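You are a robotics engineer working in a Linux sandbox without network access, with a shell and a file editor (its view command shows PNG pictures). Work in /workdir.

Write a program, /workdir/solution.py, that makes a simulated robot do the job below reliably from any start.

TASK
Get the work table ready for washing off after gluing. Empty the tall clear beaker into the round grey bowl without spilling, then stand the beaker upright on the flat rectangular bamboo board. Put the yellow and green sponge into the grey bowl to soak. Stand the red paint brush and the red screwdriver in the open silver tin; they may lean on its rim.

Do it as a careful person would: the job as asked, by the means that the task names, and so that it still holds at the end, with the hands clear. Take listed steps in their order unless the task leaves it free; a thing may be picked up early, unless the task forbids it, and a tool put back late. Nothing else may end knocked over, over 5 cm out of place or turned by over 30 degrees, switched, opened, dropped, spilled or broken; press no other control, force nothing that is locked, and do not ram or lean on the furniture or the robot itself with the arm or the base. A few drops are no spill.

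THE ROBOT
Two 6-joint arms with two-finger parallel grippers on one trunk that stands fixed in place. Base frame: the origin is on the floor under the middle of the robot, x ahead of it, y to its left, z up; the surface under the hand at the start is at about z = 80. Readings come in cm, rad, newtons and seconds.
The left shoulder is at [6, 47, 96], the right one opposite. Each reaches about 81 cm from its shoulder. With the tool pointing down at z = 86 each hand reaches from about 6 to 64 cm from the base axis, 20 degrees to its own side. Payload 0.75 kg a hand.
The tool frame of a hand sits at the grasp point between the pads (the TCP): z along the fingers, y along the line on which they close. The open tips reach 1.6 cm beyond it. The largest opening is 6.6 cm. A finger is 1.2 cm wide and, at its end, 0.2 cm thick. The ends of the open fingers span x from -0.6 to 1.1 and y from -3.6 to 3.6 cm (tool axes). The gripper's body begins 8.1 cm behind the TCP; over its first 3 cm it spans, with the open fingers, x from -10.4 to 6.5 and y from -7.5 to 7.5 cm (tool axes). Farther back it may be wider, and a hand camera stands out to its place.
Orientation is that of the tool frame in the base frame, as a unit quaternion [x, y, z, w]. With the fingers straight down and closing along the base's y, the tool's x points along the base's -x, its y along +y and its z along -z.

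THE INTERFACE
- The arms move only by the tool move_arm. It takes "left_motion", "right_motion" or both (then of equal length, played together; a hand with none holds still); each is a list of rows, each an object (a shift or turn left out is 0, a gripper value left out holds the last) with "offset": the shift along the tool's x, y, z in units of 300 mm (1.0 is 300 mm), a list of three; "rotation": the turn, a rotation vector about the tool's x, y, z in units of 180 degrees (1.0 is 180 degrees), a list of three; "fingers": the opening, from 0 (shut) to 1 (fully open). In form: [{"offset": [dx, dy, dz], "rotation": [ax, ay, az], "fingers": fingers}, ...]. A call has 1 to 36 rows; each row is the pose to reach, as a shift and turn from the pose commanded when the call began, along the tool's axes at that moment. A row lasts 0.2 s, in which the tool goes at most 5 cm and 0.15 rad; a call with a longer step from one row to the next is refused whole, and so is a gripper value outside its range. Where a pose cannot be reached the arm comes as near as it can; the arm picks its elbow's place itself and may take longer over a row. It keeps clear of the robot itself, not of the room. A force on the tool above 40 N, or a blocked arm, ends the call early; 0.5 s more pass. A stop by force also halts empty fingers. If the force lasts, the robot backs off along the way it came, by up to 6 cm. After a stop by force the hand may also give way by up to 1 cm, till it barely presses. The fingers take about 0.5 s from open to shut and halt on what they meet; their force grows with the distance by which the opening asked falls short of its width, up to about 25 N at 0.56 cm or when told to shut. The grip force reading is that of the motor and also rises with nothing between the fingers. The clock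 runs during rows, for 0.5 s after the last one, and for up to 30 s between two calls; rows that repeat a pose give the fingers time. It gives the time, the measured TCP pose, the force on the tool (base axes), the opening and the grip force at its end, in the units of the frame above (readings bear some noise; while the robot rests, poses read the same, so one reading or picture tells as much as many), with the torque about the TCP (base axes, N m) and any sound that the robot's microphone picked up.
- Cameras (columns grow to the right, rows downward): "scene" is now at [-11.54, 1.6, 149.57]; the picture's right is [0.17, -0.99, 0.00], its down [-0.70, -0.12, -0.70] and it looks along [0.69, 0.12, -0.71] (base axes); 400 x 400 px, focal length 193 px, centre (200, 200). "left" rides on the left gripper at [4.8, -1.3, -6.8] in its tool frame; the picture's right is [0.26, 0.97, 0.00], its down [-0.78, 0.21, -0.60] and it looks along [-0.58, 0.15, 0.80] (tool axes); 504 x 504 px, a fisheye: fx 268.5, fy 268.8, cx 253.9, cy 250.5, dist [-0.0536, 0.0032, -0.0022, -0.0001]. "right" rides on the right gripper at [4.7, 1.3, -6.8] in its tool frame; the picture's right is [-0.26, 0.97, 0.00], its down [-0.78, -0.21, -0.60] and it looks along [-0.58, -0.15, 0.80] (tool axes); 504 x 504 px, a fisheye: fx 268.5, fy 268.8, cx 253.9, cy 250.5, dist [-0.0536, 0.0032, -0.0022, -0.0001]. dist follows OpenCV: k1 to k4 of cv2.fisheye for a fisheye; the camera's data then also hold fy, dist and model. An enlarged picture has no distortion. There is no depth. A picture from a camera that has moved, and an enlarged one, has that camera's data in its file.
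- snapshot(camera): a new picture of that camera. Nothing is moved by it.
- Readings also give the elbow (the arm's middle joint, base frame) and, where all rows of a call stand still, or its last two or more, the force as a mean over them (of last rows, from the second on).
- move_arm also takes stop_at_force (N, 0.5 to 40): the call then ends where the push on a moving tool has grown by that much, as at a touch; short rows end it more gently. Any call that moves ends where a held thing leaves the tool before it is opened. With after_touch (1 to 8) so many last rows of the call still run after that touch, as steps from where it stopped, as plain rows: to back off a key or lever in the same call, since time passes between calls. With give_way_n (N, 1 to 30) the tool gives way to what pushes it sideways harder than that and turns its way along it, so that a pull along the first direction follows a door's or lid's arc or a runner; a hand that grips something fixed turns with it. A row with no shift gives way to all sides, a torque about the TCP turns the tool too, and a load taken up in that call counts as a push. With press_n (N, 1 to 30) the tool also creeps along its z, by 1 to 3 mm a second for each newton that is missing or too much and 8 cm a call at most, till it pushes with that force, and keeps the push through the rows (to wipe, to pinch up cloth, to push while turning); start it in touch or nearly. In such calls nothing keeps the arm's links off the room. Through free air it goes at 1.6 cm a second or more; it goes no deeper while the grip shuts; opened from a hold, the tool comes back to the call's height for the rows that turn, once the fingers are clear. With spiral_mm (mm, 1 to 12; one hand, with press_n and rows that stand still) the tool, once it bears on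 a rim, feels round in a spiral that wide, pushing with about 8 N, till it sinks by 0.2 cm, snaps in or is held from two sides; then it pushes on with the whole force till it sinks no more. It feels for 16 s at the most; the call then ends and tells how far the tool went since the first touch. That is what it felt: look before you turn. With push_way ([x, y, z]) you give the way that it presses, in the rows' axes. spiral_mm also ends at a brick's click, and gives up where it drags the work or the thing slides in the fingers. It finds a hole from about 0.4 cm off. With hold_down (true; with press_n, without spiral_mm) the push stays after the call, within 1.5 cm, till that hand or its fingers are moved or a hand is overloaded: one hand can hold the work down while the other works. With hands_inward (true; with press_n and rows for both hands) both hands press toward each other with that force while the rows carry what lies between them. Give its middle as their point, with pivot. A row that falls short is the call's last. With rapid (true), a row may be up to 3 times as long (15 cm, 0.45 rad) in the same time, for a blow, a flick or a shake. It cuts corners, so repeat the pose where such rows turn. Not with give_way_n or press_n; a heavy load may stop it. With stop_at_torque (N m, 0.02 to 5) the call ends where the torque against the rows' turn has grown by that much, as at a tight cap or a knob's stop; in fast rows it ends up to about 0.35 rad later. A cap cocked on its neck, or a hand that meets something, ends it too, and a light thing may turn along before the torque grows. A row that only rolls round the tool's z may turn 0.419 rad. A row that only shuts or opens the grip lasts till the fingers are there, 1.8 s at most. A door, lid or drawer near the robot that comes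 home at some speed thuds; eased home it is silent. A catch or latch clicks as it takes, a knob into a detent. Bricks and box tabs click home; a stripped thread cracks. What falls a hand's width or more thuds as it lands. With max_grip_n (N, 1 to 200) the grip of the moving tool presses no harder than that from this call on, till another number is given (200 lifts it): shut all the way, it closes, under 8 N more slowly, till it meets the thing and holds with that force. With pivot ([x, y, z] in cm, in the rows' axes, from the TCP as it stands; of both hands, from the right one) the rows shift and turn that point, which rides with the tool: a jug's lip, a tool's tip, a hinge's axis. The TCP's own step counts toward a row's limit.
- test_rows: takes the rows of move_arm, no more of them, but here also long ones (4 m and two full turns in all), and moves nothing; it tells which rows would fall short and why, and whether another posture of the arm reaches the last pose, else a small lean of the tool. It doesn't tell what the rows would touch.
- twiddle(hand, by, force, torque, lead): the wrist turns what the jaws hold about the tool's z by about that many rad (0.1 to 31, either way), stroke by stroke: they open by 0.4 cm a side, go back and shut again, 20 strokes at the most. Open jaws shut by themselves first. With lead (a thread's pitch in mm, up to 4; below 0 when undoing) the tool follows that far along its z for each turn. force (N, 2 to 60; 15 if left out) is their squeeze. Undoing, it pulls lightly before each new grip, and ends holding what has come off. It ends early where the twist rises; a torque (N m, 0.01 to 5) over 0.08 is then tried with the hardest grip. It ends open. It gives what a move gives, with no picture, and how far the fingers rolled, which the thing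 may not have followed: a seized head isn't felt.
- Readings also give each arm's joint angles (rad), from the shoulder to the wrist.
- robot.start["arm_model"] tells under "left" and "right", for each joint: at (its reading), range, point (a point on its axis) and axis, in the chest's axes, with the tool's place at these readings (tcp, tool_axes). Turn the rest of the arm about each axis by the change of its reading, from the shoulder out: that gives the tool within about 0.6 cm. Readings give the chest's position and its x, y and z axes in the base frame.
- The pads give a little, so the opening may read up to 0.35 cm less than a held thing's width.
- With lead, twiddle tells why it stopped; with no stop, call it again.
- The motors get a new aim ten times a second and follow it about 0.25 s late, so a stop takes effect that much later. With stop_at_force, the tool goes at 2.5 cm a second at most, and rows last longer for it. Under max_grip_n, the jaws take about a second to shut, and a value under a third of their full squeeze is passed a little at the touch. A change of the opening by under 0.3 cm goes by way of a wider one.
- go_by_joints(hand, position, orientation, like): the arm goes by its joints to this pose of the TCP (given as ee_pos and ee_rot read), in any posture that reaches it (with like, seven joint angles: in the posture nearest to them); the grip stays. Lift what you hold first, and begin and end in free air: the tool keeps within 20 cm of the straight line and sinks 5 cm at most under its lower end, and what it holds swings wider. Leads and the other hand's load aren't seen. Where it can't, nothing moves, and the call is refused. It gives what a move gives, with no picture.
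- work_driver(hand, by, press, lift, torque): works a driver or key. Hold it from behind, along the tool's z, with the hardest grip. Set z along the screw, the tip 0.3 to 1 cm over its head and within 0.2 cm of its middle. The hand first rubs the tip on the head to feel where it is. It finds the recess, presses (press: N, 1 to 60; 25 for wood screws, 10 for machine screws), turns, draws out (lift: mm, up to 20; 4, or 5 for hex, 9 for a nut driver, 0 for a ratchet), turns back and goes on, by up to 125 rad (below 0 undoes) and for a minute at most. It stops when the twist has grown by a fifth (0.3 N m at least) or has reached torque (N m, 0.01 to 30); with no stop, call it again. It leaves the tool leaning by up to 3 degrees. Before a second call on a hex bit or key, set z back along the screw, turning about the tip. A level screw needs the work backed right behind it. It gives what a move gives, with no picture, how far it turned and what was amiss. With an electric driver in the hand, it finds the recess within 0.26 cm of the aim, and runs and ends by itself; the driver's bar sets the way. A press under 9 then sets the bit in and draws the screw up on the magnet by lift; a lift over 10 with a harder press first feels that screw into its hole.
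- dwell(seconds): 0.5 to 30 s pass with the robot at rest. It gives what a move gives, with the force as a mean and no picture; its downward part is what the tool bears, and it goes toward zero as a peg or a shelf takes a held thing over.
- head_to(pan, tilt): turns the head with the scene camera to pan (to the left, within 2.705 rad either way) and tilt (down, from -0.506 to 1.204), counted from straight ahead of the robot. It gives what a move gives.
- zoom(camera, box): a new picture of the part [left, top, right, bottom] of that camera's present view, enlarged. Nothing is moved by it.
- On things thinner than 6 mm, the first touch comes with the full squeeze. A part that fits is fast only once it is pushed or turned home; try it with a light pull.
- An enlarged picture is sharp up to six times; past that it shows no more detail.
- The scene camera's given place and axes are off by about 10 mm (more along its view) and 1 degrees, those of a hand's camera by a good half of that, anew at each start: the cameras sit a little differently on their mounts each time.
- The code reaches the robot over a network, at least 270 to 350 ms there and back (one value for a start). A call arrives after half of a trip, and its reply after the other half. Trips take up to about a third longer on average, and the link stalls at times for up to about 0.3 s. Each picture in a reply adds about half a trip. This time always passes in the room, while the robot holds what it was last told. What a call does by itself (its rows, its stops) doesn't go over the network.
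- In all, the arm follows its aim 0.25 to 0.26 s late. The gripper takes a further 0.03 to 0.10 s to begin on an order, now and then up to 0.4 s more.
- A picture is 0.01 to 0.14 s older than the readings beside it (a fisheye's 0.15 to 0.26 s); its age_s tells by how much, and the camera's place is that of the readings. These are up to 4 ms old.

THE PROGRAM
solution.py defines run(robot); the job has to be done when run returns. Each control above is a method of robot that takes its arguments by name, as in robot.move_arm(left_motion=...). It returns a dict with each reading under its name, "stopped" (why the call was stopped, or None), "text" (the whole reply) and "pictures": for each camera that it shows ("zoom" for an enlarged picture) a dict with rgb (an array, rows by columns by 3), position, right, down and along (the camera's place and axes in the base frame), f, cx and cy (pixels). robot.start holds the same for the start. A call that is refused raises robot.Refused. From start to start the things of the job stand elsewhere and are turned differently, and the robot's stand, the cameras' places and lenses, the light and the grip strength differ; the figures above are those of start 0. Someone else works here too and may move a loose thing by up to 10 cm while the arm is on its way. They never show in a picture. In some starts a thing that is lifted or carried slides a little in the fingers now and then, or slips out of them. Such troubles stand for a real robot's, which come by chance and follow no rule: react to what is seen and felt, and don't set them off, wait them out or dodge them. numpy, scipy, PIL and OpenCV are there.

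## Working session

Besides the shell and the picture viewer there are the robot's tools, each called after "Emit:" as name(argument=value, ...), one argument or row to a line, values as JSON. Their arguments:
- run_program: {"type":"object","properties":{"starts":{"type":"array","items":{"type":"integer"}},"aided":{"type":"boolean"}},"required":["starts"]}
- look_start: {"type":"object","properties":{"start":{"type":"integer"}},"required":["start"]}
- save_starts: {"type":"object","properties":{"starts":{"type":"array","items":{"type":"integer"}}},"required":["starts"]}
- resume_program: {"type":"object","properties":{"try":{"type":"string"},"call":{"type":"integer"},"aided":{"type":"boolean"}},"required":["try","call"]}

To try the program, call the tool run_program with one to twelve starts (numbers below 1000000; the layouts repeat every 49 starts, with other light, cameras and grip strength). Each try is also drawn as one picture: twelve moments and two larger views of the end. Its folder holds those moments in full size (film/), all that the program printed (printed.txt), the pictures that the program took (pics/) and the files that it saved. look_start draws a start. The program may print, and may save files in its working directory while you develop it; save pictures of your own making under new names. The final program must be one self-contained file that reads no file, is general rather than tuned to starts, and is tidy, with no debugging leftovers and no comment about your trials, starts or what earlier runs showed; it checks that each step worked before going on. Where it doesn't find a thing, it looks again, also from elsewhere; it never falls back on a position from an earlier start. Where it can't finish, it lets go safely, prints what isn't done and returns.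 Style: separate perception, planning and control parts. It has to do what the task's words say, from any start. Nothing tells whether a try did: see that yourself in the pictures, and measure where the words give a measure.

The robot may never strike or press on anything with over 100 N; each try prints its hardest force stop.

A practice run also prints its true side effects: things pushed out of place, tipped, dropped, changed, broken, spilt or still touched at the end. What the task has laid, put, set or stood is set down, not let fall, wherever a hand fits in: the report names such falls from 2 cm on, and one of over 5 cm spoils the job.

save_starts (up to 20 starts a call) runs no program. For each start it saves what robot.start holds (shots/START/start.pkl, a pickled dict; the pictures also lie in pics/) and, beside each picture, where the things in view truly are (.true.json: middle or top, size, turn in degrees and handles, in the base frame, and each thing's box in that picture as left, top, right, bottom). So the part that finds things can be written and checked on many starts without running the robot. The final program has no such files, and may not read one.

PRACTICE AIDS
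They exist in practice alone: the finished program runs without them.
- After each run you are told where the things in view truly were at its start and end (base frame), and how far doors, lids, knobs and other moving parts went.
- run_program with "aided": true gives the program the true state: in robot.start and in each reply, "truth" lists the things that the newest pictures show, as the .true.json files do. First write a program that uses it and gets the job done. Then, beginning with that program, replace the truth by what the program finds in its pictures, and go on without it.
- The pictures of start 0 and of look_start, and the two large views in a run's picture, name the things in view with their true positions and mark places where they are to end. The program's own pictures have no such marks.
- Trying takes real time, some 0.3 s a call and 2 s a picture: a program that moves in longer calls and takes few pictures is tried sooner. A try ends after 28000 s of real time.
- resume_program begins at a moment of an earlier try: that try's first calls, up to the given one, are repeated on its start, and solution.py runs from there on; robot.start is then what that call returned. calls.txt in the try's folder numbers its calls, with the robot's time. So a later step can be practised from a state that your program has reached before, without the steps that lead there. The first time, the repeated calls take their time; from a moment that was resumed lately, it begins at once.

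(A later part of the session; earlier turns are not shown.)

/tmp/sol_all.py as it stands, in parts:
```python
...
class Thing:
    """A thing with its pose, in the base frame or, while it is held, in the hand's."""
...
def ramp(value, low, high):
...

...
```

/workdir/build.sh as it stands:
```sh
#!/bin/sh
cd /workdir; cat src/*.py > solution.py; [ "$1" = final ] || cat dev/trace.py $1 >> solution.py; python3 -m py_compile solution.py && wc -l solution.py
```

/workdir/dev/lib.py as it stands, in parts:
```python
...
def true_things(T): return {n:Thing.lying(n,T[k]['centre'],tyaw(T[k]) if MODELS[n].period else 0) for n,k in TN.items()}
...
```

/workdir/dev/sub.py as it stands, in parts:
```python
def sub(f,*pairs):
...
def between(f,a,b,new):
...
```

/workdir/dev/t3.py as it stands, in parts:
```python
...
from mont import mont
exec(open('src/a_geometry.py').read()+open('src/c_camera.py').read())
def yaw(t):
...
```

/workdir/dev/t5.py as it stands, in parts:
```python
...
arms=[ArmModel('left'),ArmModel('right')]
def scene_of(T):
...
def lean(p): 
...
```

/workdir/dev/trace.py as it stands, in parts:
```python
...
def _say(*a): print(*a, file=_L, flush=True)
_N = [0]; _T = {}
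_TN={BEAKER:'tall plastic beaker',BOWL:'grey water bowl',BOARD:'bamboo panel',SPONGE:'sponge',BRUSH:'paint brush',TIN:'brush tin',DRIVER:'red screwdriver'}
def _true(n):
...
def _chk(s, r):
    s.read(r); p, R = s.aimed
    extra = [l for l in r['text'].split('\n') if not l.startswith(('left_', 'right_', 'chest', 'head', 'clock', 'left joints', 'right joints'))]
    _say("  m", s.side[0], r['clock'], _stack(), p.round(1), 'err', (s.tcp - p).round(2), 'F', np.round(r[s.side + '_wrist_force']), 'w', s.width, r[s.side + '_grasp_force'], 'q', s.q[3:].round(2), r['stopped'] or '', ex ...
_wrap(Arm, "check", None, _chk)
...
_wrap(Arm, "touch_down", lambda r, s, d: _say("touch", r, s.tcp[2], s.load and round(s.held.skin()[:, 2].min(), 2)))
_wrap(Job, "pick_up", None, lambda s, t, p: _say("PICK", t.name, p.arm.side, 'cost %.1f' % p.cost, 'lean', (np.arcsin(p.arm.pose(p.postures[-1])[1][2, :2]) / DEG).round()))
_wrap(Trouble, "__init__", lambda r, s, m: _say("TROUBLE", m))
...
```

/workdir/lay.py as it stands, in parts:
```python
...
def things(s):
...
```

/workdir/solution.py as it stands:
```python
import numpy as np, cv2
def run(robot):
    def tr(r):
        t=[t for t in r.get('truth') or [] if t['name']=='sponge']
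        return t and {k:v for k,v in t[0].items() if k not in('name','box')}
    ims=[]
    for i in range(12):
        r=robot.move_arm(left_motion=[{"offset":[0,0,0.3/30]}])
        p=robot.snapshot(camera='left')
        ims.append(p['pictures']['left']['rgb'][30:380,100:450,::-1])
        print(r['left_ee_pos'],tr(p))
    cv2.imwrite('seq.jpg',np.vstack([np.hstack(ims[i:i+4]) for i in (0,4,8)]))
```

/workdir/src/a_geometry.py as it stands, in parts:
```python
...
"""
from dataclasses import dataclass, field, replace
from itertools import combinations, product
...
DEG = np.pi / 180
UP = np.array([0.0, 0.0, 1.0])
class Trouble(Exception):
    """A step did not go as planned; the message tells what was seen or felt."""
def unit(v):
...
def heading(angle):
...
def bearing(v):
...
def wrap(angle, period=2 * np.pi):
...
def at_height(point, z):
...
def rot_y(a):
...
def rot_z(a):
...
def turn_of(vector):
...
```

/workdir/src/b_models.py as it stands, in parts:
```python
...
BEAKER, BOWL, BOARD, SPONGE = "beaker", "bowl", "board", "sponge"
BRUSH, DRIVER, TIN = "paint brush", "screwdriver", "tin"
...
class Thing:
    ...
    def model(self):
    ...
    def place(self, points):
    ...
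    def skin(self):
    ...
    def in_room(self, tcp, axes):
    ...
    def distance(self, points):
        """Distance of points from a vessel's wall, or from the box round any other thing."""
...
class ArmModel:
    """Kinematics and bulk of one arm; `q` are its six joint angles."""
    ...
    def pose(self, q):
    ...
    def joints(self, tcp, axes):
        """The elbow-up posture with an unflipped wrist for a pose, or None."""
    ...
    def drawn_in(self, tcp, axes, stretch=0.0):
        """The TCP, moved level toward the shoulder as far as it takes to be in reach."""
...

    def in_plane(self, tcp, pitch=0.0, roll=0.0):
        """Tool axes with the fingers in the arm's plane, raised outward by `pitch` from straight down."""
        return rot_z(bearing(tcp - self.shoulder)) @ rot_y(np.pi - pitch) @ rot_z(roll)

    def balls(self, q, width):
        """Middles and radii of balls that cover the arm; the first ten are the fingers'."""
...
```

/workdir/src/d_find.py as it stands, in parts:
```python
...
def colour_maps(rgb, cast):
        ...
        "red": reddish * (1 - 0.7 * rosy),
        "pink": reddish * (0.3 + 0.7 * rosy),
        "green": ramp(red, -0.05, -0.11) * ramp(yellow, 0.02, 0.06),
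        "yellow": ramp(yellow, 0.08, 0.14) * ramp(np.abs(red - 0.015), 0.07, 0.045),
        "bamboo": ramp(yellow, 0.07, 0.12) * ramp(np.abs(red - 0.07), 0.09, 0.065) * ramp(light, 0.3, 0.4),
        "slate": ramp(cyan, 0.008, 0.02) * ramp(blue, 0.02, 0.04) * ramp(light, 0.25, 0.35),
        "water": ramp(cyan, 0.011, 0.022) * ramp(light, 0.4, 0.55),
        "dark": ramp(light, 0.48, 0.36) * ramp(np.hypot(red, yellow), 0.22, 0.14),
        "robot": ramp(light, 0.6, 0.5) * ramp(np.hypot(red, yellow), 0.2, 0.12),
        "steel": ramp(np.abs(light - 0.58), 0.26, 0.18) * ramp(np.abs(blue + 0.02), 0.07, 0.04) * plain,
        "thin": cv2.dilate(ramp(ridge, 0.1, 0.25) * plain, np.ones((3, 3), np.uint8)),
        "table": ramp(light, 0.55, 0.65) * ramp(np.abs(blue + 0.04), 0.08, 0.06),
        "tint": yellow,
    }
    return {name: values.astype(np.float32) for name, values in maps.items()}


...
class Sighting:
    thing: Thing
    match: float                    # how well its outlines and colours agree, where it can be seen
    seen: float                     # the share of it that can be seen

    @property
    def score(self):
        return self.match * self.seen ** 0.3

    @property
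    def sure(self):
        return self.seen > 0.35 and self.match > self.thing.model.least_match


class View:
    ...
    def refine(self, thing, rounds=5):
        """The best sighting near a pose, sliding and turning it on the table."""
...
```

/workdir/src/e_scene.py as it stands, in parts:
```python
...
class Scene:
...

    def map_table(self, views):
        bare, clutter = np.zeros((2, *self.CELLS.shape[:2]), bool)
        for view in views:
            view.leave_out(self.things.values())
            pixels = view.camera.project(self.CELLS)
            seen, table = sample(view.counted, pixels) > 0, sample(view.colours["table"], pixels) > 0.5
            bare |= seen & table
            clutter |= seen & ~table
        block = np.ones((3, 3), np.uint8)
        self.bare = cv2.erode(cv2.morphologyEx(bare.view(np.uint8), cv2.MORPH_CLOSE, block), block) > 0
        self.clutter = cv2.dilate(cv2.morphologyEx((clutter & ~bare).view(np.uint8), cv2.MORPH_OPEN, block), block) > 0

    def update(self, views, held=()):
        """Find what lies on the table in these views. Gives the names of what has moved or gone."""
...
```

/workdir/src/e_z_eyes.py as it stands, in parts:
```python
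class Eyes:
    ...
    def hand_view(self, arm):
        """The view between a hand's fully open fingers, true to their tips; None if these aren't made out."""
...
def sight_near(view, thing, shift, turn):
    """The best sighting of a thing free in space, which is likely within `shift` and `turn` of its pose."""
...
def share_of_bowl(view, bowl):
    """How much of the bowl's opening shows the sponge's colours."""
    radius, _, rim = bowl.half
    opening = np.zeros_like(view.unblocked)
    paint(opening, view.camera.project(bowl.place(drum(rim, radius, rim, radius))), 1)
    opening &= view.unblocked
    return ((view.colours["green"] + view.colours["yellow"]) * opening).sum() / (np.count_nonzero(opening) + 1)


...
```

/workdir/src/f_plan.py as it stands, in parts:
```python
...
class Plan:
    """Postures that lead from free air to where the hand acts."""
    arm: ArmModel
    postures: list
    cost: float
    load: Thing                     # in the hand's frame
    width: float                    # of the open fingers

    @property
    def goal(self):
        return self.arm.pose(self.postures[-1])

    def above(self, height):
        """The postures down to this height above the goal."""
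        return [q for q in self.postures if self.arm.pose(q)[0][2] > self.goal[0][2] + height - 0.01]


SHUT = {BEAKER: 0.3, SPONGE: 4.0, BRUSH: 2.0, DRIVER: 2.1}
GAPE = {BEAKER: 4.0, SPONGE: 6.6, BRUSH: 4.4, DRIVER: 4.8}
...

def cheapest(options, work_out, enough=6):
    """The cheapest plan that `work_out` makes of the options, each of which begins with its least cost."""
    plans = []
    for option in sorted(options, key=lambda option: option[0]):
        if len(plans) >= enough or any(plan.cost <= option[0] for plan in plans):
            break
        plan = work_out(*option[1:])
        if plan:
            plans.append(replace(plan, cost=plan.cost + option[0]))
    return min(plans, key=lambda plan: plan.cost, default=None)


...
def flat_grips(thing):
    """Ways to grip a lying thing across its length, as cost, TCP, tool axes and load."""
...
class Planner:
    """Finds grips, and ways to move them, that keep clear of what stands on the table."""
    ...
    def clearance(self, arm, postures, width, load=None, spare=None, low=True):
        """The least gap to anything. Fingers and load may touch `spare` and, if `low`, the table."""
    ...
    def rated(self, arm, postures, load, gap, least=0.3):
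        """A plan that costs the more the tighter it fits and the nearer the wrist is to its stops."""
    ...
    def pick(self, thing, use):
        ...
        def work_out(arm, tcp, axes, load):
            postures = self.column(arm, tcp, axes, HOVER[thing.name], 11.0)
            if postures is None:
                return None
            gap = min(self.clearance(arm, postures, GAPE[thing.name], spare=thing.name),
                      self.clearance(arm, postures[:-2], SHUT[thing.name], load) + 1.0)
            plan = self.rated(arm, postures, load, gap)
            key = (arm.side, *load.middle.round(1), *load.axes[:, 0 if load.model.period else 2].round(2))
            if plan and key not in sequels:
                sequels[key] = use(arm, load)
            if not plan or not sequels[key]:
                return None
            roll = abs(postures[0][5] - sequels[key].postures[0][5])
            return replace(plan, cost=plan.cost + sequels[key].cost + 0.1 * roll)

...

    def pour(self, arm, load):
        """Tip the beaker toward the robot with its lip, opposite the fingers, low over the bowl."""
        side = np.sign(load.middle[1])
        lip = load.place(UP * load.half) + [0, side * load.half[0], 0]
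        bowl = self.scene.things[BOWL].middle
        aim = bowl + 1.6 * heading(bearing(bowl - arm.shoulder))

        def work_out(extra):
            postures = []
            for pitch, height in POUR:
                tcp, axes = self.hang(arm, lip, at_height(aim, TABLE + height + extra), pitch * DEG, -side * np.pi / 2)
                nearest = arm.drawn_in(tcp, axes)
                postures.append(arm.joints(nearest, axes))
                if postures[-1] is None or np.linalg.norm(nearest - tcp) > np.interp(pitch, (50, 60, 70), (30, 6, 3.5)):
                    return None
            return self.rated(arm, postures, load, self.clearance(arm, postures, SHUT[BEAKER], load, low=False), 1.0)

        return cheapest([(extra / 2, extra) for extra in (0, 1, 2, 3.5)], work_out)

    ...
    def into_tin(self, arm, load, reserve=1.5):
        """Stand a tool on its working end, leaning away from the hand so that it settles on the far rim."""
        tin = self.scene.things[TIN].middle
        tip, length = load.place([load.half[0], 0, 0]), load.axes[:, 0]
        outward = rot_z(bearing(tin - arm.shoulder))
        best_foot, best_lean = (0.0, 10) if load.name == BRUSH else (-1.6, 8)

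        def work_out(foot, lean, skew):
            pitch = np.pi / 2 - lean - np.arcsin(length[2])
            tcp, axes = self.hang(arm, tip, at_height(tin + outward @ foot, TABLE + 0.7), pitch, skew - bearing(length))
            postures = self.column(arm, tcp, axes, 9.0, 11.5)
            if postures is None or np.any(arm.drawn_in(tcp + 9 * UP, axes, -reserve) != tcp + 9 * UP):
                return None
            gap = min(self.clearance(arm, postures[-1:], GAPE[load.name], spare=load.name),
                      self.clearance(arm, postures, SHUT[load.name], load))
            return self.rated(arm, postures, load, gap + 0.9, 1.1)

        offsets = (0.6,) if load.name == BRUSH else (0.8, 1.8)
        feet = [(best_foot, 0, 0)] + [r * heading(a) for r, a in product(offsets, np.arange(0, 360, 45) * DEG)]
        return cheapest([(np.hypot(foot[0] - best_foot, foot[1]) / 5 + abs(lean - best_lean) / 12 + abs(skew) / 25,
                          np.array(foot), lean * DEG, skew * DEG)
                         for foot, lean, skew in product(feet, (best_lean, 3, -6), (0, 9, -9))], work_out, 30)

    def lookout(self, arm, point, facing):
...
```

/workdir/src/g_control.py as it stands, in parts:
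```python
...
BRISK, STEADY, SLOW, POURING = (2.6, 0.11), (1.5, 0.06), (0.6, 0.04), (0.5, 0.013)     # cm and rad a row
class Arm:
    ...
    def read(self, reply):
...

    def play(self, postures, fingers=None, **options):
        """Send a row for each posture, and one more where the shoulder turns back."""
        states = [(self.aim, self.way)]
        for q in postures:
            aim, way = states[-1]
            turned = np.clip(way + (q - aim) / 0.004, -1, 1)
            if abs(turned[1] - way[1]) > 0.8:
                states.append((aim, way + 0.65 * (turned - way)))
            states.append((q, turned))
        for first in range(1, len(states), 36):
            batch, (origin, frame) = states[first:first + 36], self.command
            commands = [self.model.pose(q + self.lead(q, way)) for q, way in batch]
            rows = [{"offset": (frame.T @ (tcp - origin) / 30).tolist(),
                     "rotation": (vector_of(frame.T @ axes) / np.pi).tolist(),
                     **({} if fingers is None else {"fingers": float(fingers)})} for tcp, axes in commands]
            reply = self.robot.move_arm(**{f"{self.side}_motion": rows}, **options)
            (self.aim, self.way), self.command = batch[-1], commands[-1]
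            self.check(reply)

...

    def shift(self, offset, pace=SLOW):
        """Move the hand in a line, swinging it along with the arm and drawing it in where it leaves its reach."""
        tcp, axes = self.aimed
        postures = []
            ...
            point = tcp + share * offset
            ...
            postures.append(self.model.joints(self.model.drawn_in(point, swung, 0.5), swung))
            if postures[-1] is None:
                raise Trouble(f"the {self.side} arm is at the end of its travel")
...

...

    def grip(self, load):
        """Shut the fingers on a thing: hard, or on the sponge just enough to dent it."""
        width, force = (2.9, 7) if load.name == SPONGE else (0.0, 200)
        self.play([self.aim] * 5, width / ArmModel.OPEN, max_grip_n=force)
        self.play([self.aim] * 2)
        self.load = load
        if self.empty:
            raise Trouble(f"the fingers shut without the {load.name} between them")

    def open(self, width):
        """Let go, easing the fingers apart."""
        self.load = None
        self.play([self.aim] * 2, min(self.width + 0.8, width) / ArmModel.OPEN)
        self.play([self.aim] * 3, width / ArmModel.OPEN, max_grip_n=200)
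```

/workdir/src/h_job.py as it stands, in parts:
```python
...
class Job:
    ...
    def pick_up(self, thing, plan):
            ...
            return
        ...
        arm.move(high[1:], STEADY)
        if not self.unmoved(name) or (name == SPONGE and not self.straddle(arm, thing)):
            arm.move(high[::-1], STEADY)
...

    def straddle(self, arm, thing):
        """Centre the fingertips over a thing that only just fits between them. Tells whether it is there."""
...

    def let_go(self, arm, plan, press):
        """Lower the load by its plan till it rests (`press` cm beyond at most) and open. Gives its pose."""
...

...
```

View /workdir/runs/015_start0/seq.jpg

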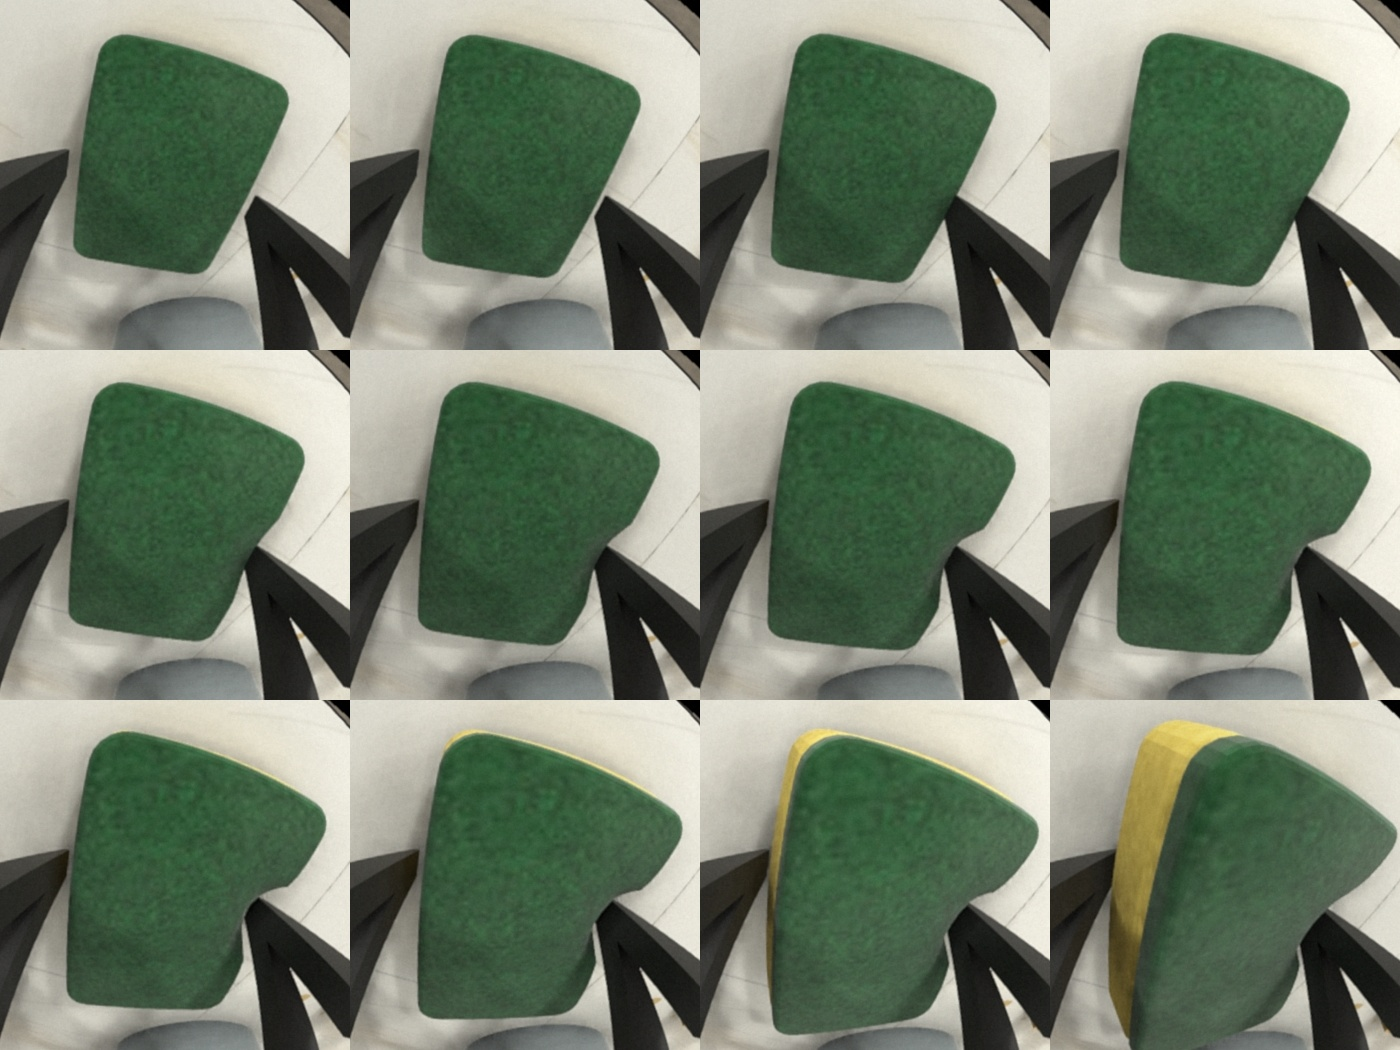

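```bash
cd /workdir && cat dev/t5.py; cat lay.py | head -30
```

```text
from lib import *
from lay import things
np.set_printoptions(precision=1,suppress=True,linewidth=150)
arms=[ArmModel('left'),ArmModel('right')]
def scene_of(T):
    S=Scene(dict(T));bx=T[BOWL].middle[0];X=S.CELLS[...,0]
    S.clutter=(X>bx+2)|(X<bx-24);S.bare=~S.clutter
    for t in T.values(): S.bare&=t.distance(S.CELLS)>1
    return S
def lean(p): 
    R=p.arm.pose(p.postures[-1])[1];return '%s(%d,%d)%.1f'%(p.arm.side[0],round(np.arcsin(R[2,0])/DEG),round(np.arcsin(R[2,1])/DEG),p.cost)
def sim(S):
    P=Planner(S,arms);out=[]
    for n,use in((BEAKER,P.pour_and_stand),(SPONGE,P.into_bowl),(BRUSH,P.into_tin),(DRIVER,P.into_tin)):
        t0=time.time();p=P.pick(S.things[n],use)
        if not p:
            u2=lambda a,l:P.onto_table(a,l,use)
            p=P.pick(S.things[n],u2)
            if not p: out.append(n+' FAIL');continue
            r=u2(p.arm,p.load);S.things[n]=p.load.in_room(*p.arm.pose(r.postures[-1]));out.append('RELOC '+lean(p)+str(S.things[n].middle[:2]));p=P.pick(S.things[n],use)
        old=S.things.pop(n);S.bare|=(old.distance(S.CELLS)<=4)&~S.clutter
        u=use(p.arm,p.load);P.route(p.arm,p.postures[0],u.postures[0],2,p.load)
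        if n==BEAKER: u=P.onto_board(p.arm,p.load)
        S.things[n]=p.load.in_room(*p.arm.pose(u.postures[-1]))
        if n==BRUSH:
            b=S.things[n];tip=b.place([8.25,0,0]);R=tipped(bearing(tip-p.arm.shoulder),8*DEG);S.things[n]=Thing(n,tip+R@(b.middle-tip),R@b.axes)
        out.append(lean(p)+'>%.1f'%u.cost+(' %ds'%(time.time()-t0) if time.time()-t0>2 else ''))
    return out
if __name__=='__main__':
  for s in range(49):
    try: T=true_things(things(s))
    except KeyError as e: print(s,'no truth',e);continue
    print(s,' | '.join(sim(scene_of(T))),flush=True)
import json,pickle,glob
import numpy as np
def things(s):
    T={}
    for c in ['scene','left','right']:
        for t in json.load(open(f'shots/{s}/pics/000_{c}.true.json'))['things']:
            T.setdefault(t['name'],t)
    return T
if __name__=='__main__':
  for s in range(40):
    T=things(s)
    d=pickle.load(open(f'shots/{s}/start.pkl','rb'))
    print(s,'L',d['left_ee_pos'],'R',d['right_ee_pos'],'head',d['head pan, tilt'],d['chest position'])
    for n,t in T.items():
        print('    ',n,t['centre'],t.get('size',t.get('corners')),t.get('yaw'),t.get('handles',''))
```

```bash
cd /workdir && cat > dev/t8.py <<'EOF'
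from t5 import *
T=true_things(things(12));S=scene_of(T);P=Planner(S,arms)
tin=T[TIN]
print(tin.middle,T[DRIVER].middle)
for toward in range(0,360,30):
    tw=toward*DEG
    foot=at_height(tin.middle-2.6*heading(tw),80.2);rest=at_height(tin.middle+2.65*heading(tw),tin.top);way=unit(rest-foot)
    S.things[BRUSH]=Thing(BRUSH,foot+way*8.25,rot_z(bearing(way))@rot_y(np.pi/2+np.arccos(way[2])))
    g=next(iter(sorted(flat_grips(T[DRIVER]),key=lambda g:g[0])))
    t0=time.time();p=P.into_tin(arms[1],g[3]);print(toward,p and lean(p),round(time.time()-t0,2))
EOF
timeout 300 python3 dev/t8.py
```

```text
[ 58.9 -12.6  84.2] [ 47.4 -24.1  81.1]
0 None 0.29
30 None 0.29
60 None 0.29
90 None 0.29
120 None 0.29
150 None 0.29
180 None 0.29
210 None 0.29
240 None 0.29
270 None 0.29
300 None 0.29
330 None 0.29
```

```bash
cd /workdir/dev && python3 - <<'EOF'
from sub import *
sub('a_geometry.py','from dataclasses import','import time\nfrom dataclasses import')
sub('b_models.py','''    def in_plane(self''','''    def shifted(self, tcp, axes, offset, turn):
        """A pose moved, swinging along with the arm, and turned about the fingertips."""
        swung = rot_z(bearing(tcp + offset - self.shoulder) - bearing(tcp - self.shoulder)) @ axes
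        turned = turn_of(turn) @ swung
        return tcp + offset + self.TIP * (swung - turned)[:, 2], turned

    def in_plane(self''')
sub('d_find.py','''        "robot":''','''        "sodden": ramp(light, 0.3, 0.22),
        "robot":''')
sub('e_z_eyes.py','''    return ((view.colours["green"] + view.colours["yellow"]) * opening).sum() / (np.count_nonzero(opening) + 1)''',
'''    sponge = np.max([view.colours[colour] for colour in ("green", "yellow", "sodden")], axis=0)
    return (sponge * opening).sum() / (np.count_nonzero(opening) + 1)''')
sub('f_plan.py','''    width: float                    # of the open fingers
''','''    width: float                    # of the open fingers
    cant: np.ndarray = None         # the hand's turn while it works its fingers past the sponge's edges
''','''

def cheapest(options, work_out, enough=6):
    """The cheapest plan that `work_out` makes of the options, each of which begins with its least cost."""
    plans = []
    for option in sorted(options, key=lambda option: option[0]):
        if len(plans) >= enough or any(plan.cost <= option[0] for plan in plans):
''','''NUDGE = 0.65                        # the hand starts this far to one side of the sponge and ends as far to the other


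def cheapest(options, work_out, enough=6, seconds=8.0):
    """The cheapest plan that `work_out` makes of the options, each of which begins with its least cost."""
    plans, deadline = [], time.process_time() + seconds
    for option in sorted(options, key=lambda option: option[0]):
        if len(plans) >= enough or any(plan.cost <= option[0] for plan in plans) or time.process_time() > deadline:
''','''            plan = self.rated(arm, postures, load, gap)
            key =''','''            room, cant = self.canted_entry(arm, tcp, axes) if thing.name == SPONGE else (gap, None)
            plan = self.rated(arm, postures, load, min(gap, room + 0.3))
            key =''','''cost=plan.cost + sequels[key].cost + 0.1 * roll)''','''cost=plan.cost + sequels[key].cost + 0.1 * roll, cant=cant)''',
'''    def pour(self, arm''','''    def canted_entry(self, arm, tcp, axes):
        """The gap that is left with the hand canted to its better side beside the sponge, and that turn."""
        across = unit(at_height(axes[:, 1], 0))
        sides = []
        for side in (-1, 1):
            cant = np.cross(across, UP) * (side * 13 * DEG - np.arcsin(axes[2, 1]))
            postures = [arm.joints(*arm.shifted(tcp, axes, side * aside * across + rise * UP, share * cant))
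                        for aside, rise, share in ((-NUDGE, 3.8, 1), (-NUDGE, 2.4, 1), (NUDGE, 2.4, 1), (NUDGE, 0, 0))]
            reached = all(q is not None for q in postures)
            sides.append((self.clearance(arm, postures, ArmModel.OPEN, spare=SPONGE) if reached else -np.inf, cant))
        return max(sides, key=lambda side: side[0])

    def pour(self, arm''')
between('f_plan.py','''            gap = min(self.clearance(arm, postures[-1:], GAPE[load.name], spare=load.name),''','''        offsets =''',
'''            gap = min(alone.clearance(arm, postures[-1:], GAPE[load.name], spare=load.name),
                      alone.clearance(arm, postures, SHUT[load.name], load))
            plan = self.rated(arm, postures, load, gap + 0.9, 1.1)
            return plan and replace(plan, cost=plan.cost + sum(self.crowding(plan, tool) for tool in tools))

''')
sub('f_plan.py','''        best_foot, best_lean =''','''        tools = [self.scene.things[name] for name, holder in self.scene.stowed.items() if holder == TIN]
        alone = Planner(self.scene.without(tools), self.arms)
        best_foot, best_lean =''','''        offsets = (0.6,) if load.name == BRUSH else (0.8, 1.8)
''','''        offsets = (0.6,) if load.name == BRUSH else (1.5, 2.3)
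''','''(best_lean, 3, -6), (0, 9, -9))], work_out, 30)
''','''(best_lean, 3, -6), (0, 9, -9))], work_out, 60)

    @staticmethod
    def crowding(plan, tool):
        """The cost of coming near a tool that stands in the tin: slight for the load, high for the hand."""
        middles, radii = plan.arm.balls(plan.postures[-1], plan.width)
        skins = np.array([plan.load.in_room(*plan.arm.pose(q)).skin() for q in plan.postures])
        return (4 * max(1.2 - (tool.distance(middles) - radii).min(), 0) ** 2
                + 2 * max(0.8 - tool.distance(skins).min(), 0) ** 2)
''')
sub('e_scene.py','''    def map_table''','''    def without(self, things):
        names = [thing.name for thing in things]
        return replace(self, things={name: thing for name, thing in self.things.items() if name not in names})

    def map_table''')
between('g_control.py','    def shift(self','            if postures[-1] is None:','''    def shift(self, offset, pace=SLOW, turn=(0, 0, 0)):
        """Move the fingertips in a line, drawing the hand in where it would leave the arm's reach."""
        postures = []
        for share in np.linspace(0, 1, int(np.linalg.norm(offset) / 2 + np.linalg.norm(turn) / 0.06) + 2)[1:]:
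            tcp, axes = self.model.shifted(*self.aimed, share * offset, share * np.array(turn))
            postures.append(self.model.joints(self.model.drawn_in(tcp, axes, 0.5), axes))
''')
between('g_control.py','    def grip(self','    def open(self','''    def grip(self, load):
        """Shut the fingers on a thing: hard, or on the sponge, flat or on edge, just enough to dent it."""
        for width in (4.5, 2.1) if load.name == SPONGE else (0.0,):
            self.play([self.aim] * 5, width / ArmModel.OPEN)
            if self.squeeze > 2:
                break
        self.load = load
        if self.empty:
            raise Trouble(f"the fingers shut without the {load.name} between them")

''')
sub('g_control.py',', max_grip_n=200)',')','def play(self, postures, fingers=None, **options):','def play(self, postures, fingers=None):','rows}, **options)','rows})')
sub('h_job.py','not self.straddle(arm, thing)','not self.straddle(arm, thing, plan.cant)')
between('h_job.py','    def straddle(','    def let_go(','''    def straddle(self, arm, thing, cant):
        """Get the fingertips past the edges of a thing that only just fits between them, if it is there.

        The hand comes down canted and to one side, and the lower finger nudges the thing into line.
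        """
        across = unit(np.cross(UP, cant))
        arm.shift(-NUDGE * across, turn=cant)
        for _ in range(3):
            view = self.eyes.hand_view(arm)
            if view is None:
                break
            seen = sight_near(view, view.refine(thing, 2).thing, [0.8, 0.8, 0.4], np.array([3, 3, 5]) * DEG)
            top = seen.thing.place(thing.axes.T @ UP * (thing.top - thing.middle[2]))
            gap = (top - arm.tips) @ across - NUDGE
            askew = wrap(seen.thing.yaw + np.pi / 2 - bearing(arm.axes[:, 1]), np.pi)
            if seen.match < 0.35 or abs(gap) > 2 or abs(askew) > 20 * DEG:
                return False
            if abs(gap) < 0.25 and abs(askew) < 4 * DEG:
                break
            arm.shift(0.8 * gap * across - 0.05 * UP, turn=askew * UP)
        arm.shift((thing.top + 0.1 - arm.tips[2]) * UP)
        arm.shift(1.7 * NUDGE * across - 0.1 * UP, (0.25, 0.04))
        arm.shift(0.3 * NUDGE * across - 0.8 * UP, turn=-cant)
        return True

''')
sub('g_control.py','''    @property
    def held''','''    @property
    def tips(self):
        return self.tcp + ArmModel.TIP * self.axes[:, 2]

    @property
    def held''')
s=open('trace.py').read()
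s=s.replace("""    s.read(r); p, R = s.aimed
""","""    s.read(r); p, R = s.aimed
    _T.update({t['name']: t for t in r.get('truth') or []})
""").replace("r['stopped'] or '', extra or '')","r['stopped'] or '', extra or '', _W[0] and _true(_W[0]) or '')").replace("_N = [0]; _T = {}","_N = [0]; _T = {}; _W = [None]").replace('lambda s, t, p: _say("PICK"','lambda s, t, p: _W.__setitem__(0, t.name) or _say("PICK"')
open('trace.py','w').write(s)
open('only_sponge.py','w').write('''
Job.empty_beaker = Job.stand_beaker = lambda s: None
Job.stand_tool = lambda s, n: None
''')
open('only_tools.py','w').write('''
Job.empty_beaker = Job.stand_beaker = Job.soak_sponge = lambda s: None
''')
s=open('t5.py').read()
s=s.replace("        if n==BRUSH:\n","        if n==BRUSH:\n            S.stowed[n]=TIN\n");open('t5.py','w').write(s)
s=open('t8.py').read()
s=s.replace("tin=T[TIN]","tin=T[TIN];S.stowed[BRUSH]=TIN");open('t8.py','w').write(s)
EOF
cd ..; timeout 300 python3 dev/t8.py; timeout 500 python3 dev/t5.py
```

```text
[ 58.9 -12.6  84.2] [ 47.4 -24.1  81.1]
0 r(-87,0)2.6 0.22
30 r(-82,0)3.7 0.22
60 r(-82,0)2.6 0.22
90 r(-78,9)3.0 0.22
120 r(-78,9)3.0 0.22
150 r(-78,9)7.2 0.22
180 r(-78,-9)18.5 0.22
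210 r(-81,-9)13.1 0.22
240 r(-81,9)13.4 0.24
270 r(-87,0)11.1 0.24
300 r(-78,-9)2.8 0.24
330 r(-87,0)3.2 0.24
0 l(0,0)0.0>0.0 | l(0,0)1.0>0.9 | r(0,0)0.2>0.0 | r(0,0)0.1>0.0
1 l(0,0)0.0>0.0 | l(0,0)1.1>0.9 | r(0,0)0.1>0.0 | r(0,0)0.2>0.0
2 l(0,0)0.0>0.0 | l(-24,0)4.1>1.6 | r(0,0)0.2>0.0 | r(0,0)0.0>0.0
3 l(0,0)0.0>0.0 | l(0,0)1.1>0.9 | r(0,0)0.3>0.0 | r(0,0)0.1>0.0
4 l(0,0)0.0>0.0 | l(-30,0)5.5>1.8 3s | r(0,0)0.3>0.0 | r(0,0)0.2>0.0
5 l(0,0)0.0>0.0 | l(0,0)1.0>0.9 | r(0,0)0.1>0.0 | r(0,0)0.0>0.0
6 l(0,0)0.0>0.0 | l(0,0)1.0>0.9 | r(0,0)1.4>0.0 | r(0,0)1.3>0.0
7 l(0,0)0.0>0.0 | l(6,0)1.7>0.9 | r(0,0)0.0>0.0 | r(0,0)0.2>0.0
8 l(0,0)0.0>0.0 | l(0,0)1.0>0.9 | r(-6,0)0.9>0.0 | r(0,0)0.2>0.0
9 l(0,0)0.0>0.0 | l(-12,0)2.5>1.2 | r(0,0)2.3>0.0 | r(0,0)1.7>0.0
10 l(0,0)0.0>0.0 | l(0,0)1.0>0.9 | r(0,0)0.0>0.0 | r(-6,0)1.0>0.0
11 l(0,0)0.0>0.0 | l(18,0)3.2>1.3 | r(0,0)0.7>0.0 | r(0,0)0.2>0.0
12 l(0,0)0.0>0.0 | l(0,0)1.0>0.9 | r(-18,0)2.9>0.2 | r(0,0)0.4>0.2
13 l(0,0)0.0>0.0 | l(18,0)3.6>1.3 | l(-6,0)1.5>0.7 | r(0,0)4.3>4.3 4s
14 l(0,0)0.0>0.0 | l(0,12)5.2>1.0 | r(0,0)0.1>0.0 | r(0,0)0.1>0.0
15 l(0,0)0.0>0.0 | l(0,0)1.0>0.9 | l(-18,0)2.0>0.2 | r(0,0)4.7>3.1 5s
16 l(0,0)0.0>0.0 | l(0,0)1.1>0.9 | r(0,0)0.1>0.0 | r(0,0)0.2>0.0
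17 l(0,0)0.0>0.0 | l(0,0)1.0>0.9 | r(0,0)1.0>0.0 | r(0,0)0.0>0.0
18 l(0,0)0.0>0.0 | l(0,0)1.1>0.9 | r(0,0)0.2>0.0 | r(0,0)0.2>0.0
19 l(0,0)0.0>0.0 | l(0,0)1.0>0.9 | r(0,0)0.2>0.0 | r(0,0)0.2>0.0
20 l(0,0)0.0>0.0 | l(0,0)1.6>1.4 | r(0,0)0.2>0.0 | r(0,0)0.0>0.0
21 l(0,0)0.0>0.0 | l(0,0)0.9>0.9 | r(0,-6)3.2>0.0 | r(0,0)0.1>0.0
22 l(0,0)0.0>0.0 | l(0,0)1.0>0.9 | r(0,0)0.0>0.0 | r(0,0)0.0>0.0
23 l(0,0)0.0>0.0 | l(12,0)2.3>1.1 | r(0,0)1.5>0.0 | r(0,0)0.0>0.0
24 l(0,0)0.0>0.0 | l(-6,0)1.7>1.0 | r(0,0)0.5>0.0 | r(0,0)0.2>0.0
25 l(0,0)0.0>0.0 | l(0,0)1.0>0.9 | r(0,0)0.2>0.0 | r(0,0)0.1>0.0
26 l(0,0)0.0>0.0 | l(0,0)1.1>0.9 | r(0,0)0.2>0.0 | r(0,0)0.1>0.0
27 l(0,0)0.0>0.0 | l(0,0)1.0>0.9 | r(0,0)0.7>0.0 | r(0,0)0.1>0.0
28 l(0,0)0.0>0.0 | l(-12,0)2.4>1.2 | l(0,0)0.2>0.1 | r(0,0)4.7>4.6 4s
29 l(0,0)0.0>0.0 | l(0,0)1.0>0.9 | r(0,0)0.1>0.0 | r(0,0)0.2>0.0
30 l(0,0)0.0>0.0 | l(0,0)1.0>0.9 | r(0,0)0.3>0.0 | r(0,0)0.1>0.0
31 l(0,0)0.0>0.0 | l(0,-12)4.7>0.6 | r(0,0)0.3>0.0 | r(0,0)0.3>0.0
32 l(0,0)0.0>0.0 | l(0,0)1.0>0.9 | r(0,0)0.1>0.0 | r(0,0)0.1>0.0
33 l(0,0)0.0>0.0 | l(0,0)1.0>0.9 | r(-12,0)1.3>0.1 | r(0,0)1.0>0.0
34 l(0,0)0.2>0.0 | RELOC r(30,0)8.3[39.  3.] | l(6,0)2.9>2.2 20s | r(0,0)0.2>0.0 | r(0,0)0.0>0.0
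35 l(0,0)0.0>0.0 | l(-6,0)1.7>1.0 | r(0,0)0.1>0.0 | r(0,0)0.0>0.0
36 l(0,0)0.0>0.0 | l(0,0)1.0>0.9 | l(0,0)0.3>0.0 | r(0,0)3.2>2.9 3s
37 l(0,0)0.0>0.0 | l(0,0)3.3>1.4 | l(0,0)0.3>0.1 | r(-18,0)6.6>3.8 4s
38 l(0,0)0.0>0.0 | l(-36,0)6.4>2.2 | r(0,0)0.0>0.0 | r(0,0)0.2>0.0
39 l(0,0)0.1>0.0 | l(-36,0)5.6>1.9 | r(0,0)0.1>0.0 | r(-12,0)2.1>0.0
40 l(0,0)0.0>0.0 | l(-6,0)1.6>1.0 | r(0,0)0.2>0.0 | r(0,0)0.1>0.0
41 l(0,0)0.0>0.0 | l(0,0)1.0>0.9 | r(0,0)0.8>0.0 | r(0,0)0.0>0.0
42 l(0,0)0.0>0.0 | l(0,0)1.0>0.9 | r(0,0)1.7>0.0 | r(0,0)0.0>0.0
43 l(0,0)0.0>0.0 | l(-6,0)1.7>1.0 | r(0,0)0.2>0.0 | r(0,0)0.1>0.0
44 l(0,0)0.0>0.0 | l(-18,0)3.2>1.3 | r(0,0)0.0>0.0 | r(0,0)0.3>0.0
45 l(0,0)0.0>0.0 | l(0,0)1.1>0.9 | r(-6,0)1.9>0.0 | r(0,0)0.0>0.0
46 l(0,0)0.3>0.3 | l(-36,0)5.6>1.9 | r(24,0)5.2>0.0 | r(0,0)0.1>0.0
47 l(0,0)0.0>0.0 | l(0,0)1.1>0.9 | r(0,0)0.2>0.0 | r(0,0)0.1>0.0
48 l(0,0)0.0>0.0 | l(0,0)1.1>0.9 | r(-18,0)4.3>0.2 | r(0,0)0.2>0.2
```

```bash
cd /workdir && ./build.sh
```

```text
1638 solution.py
```

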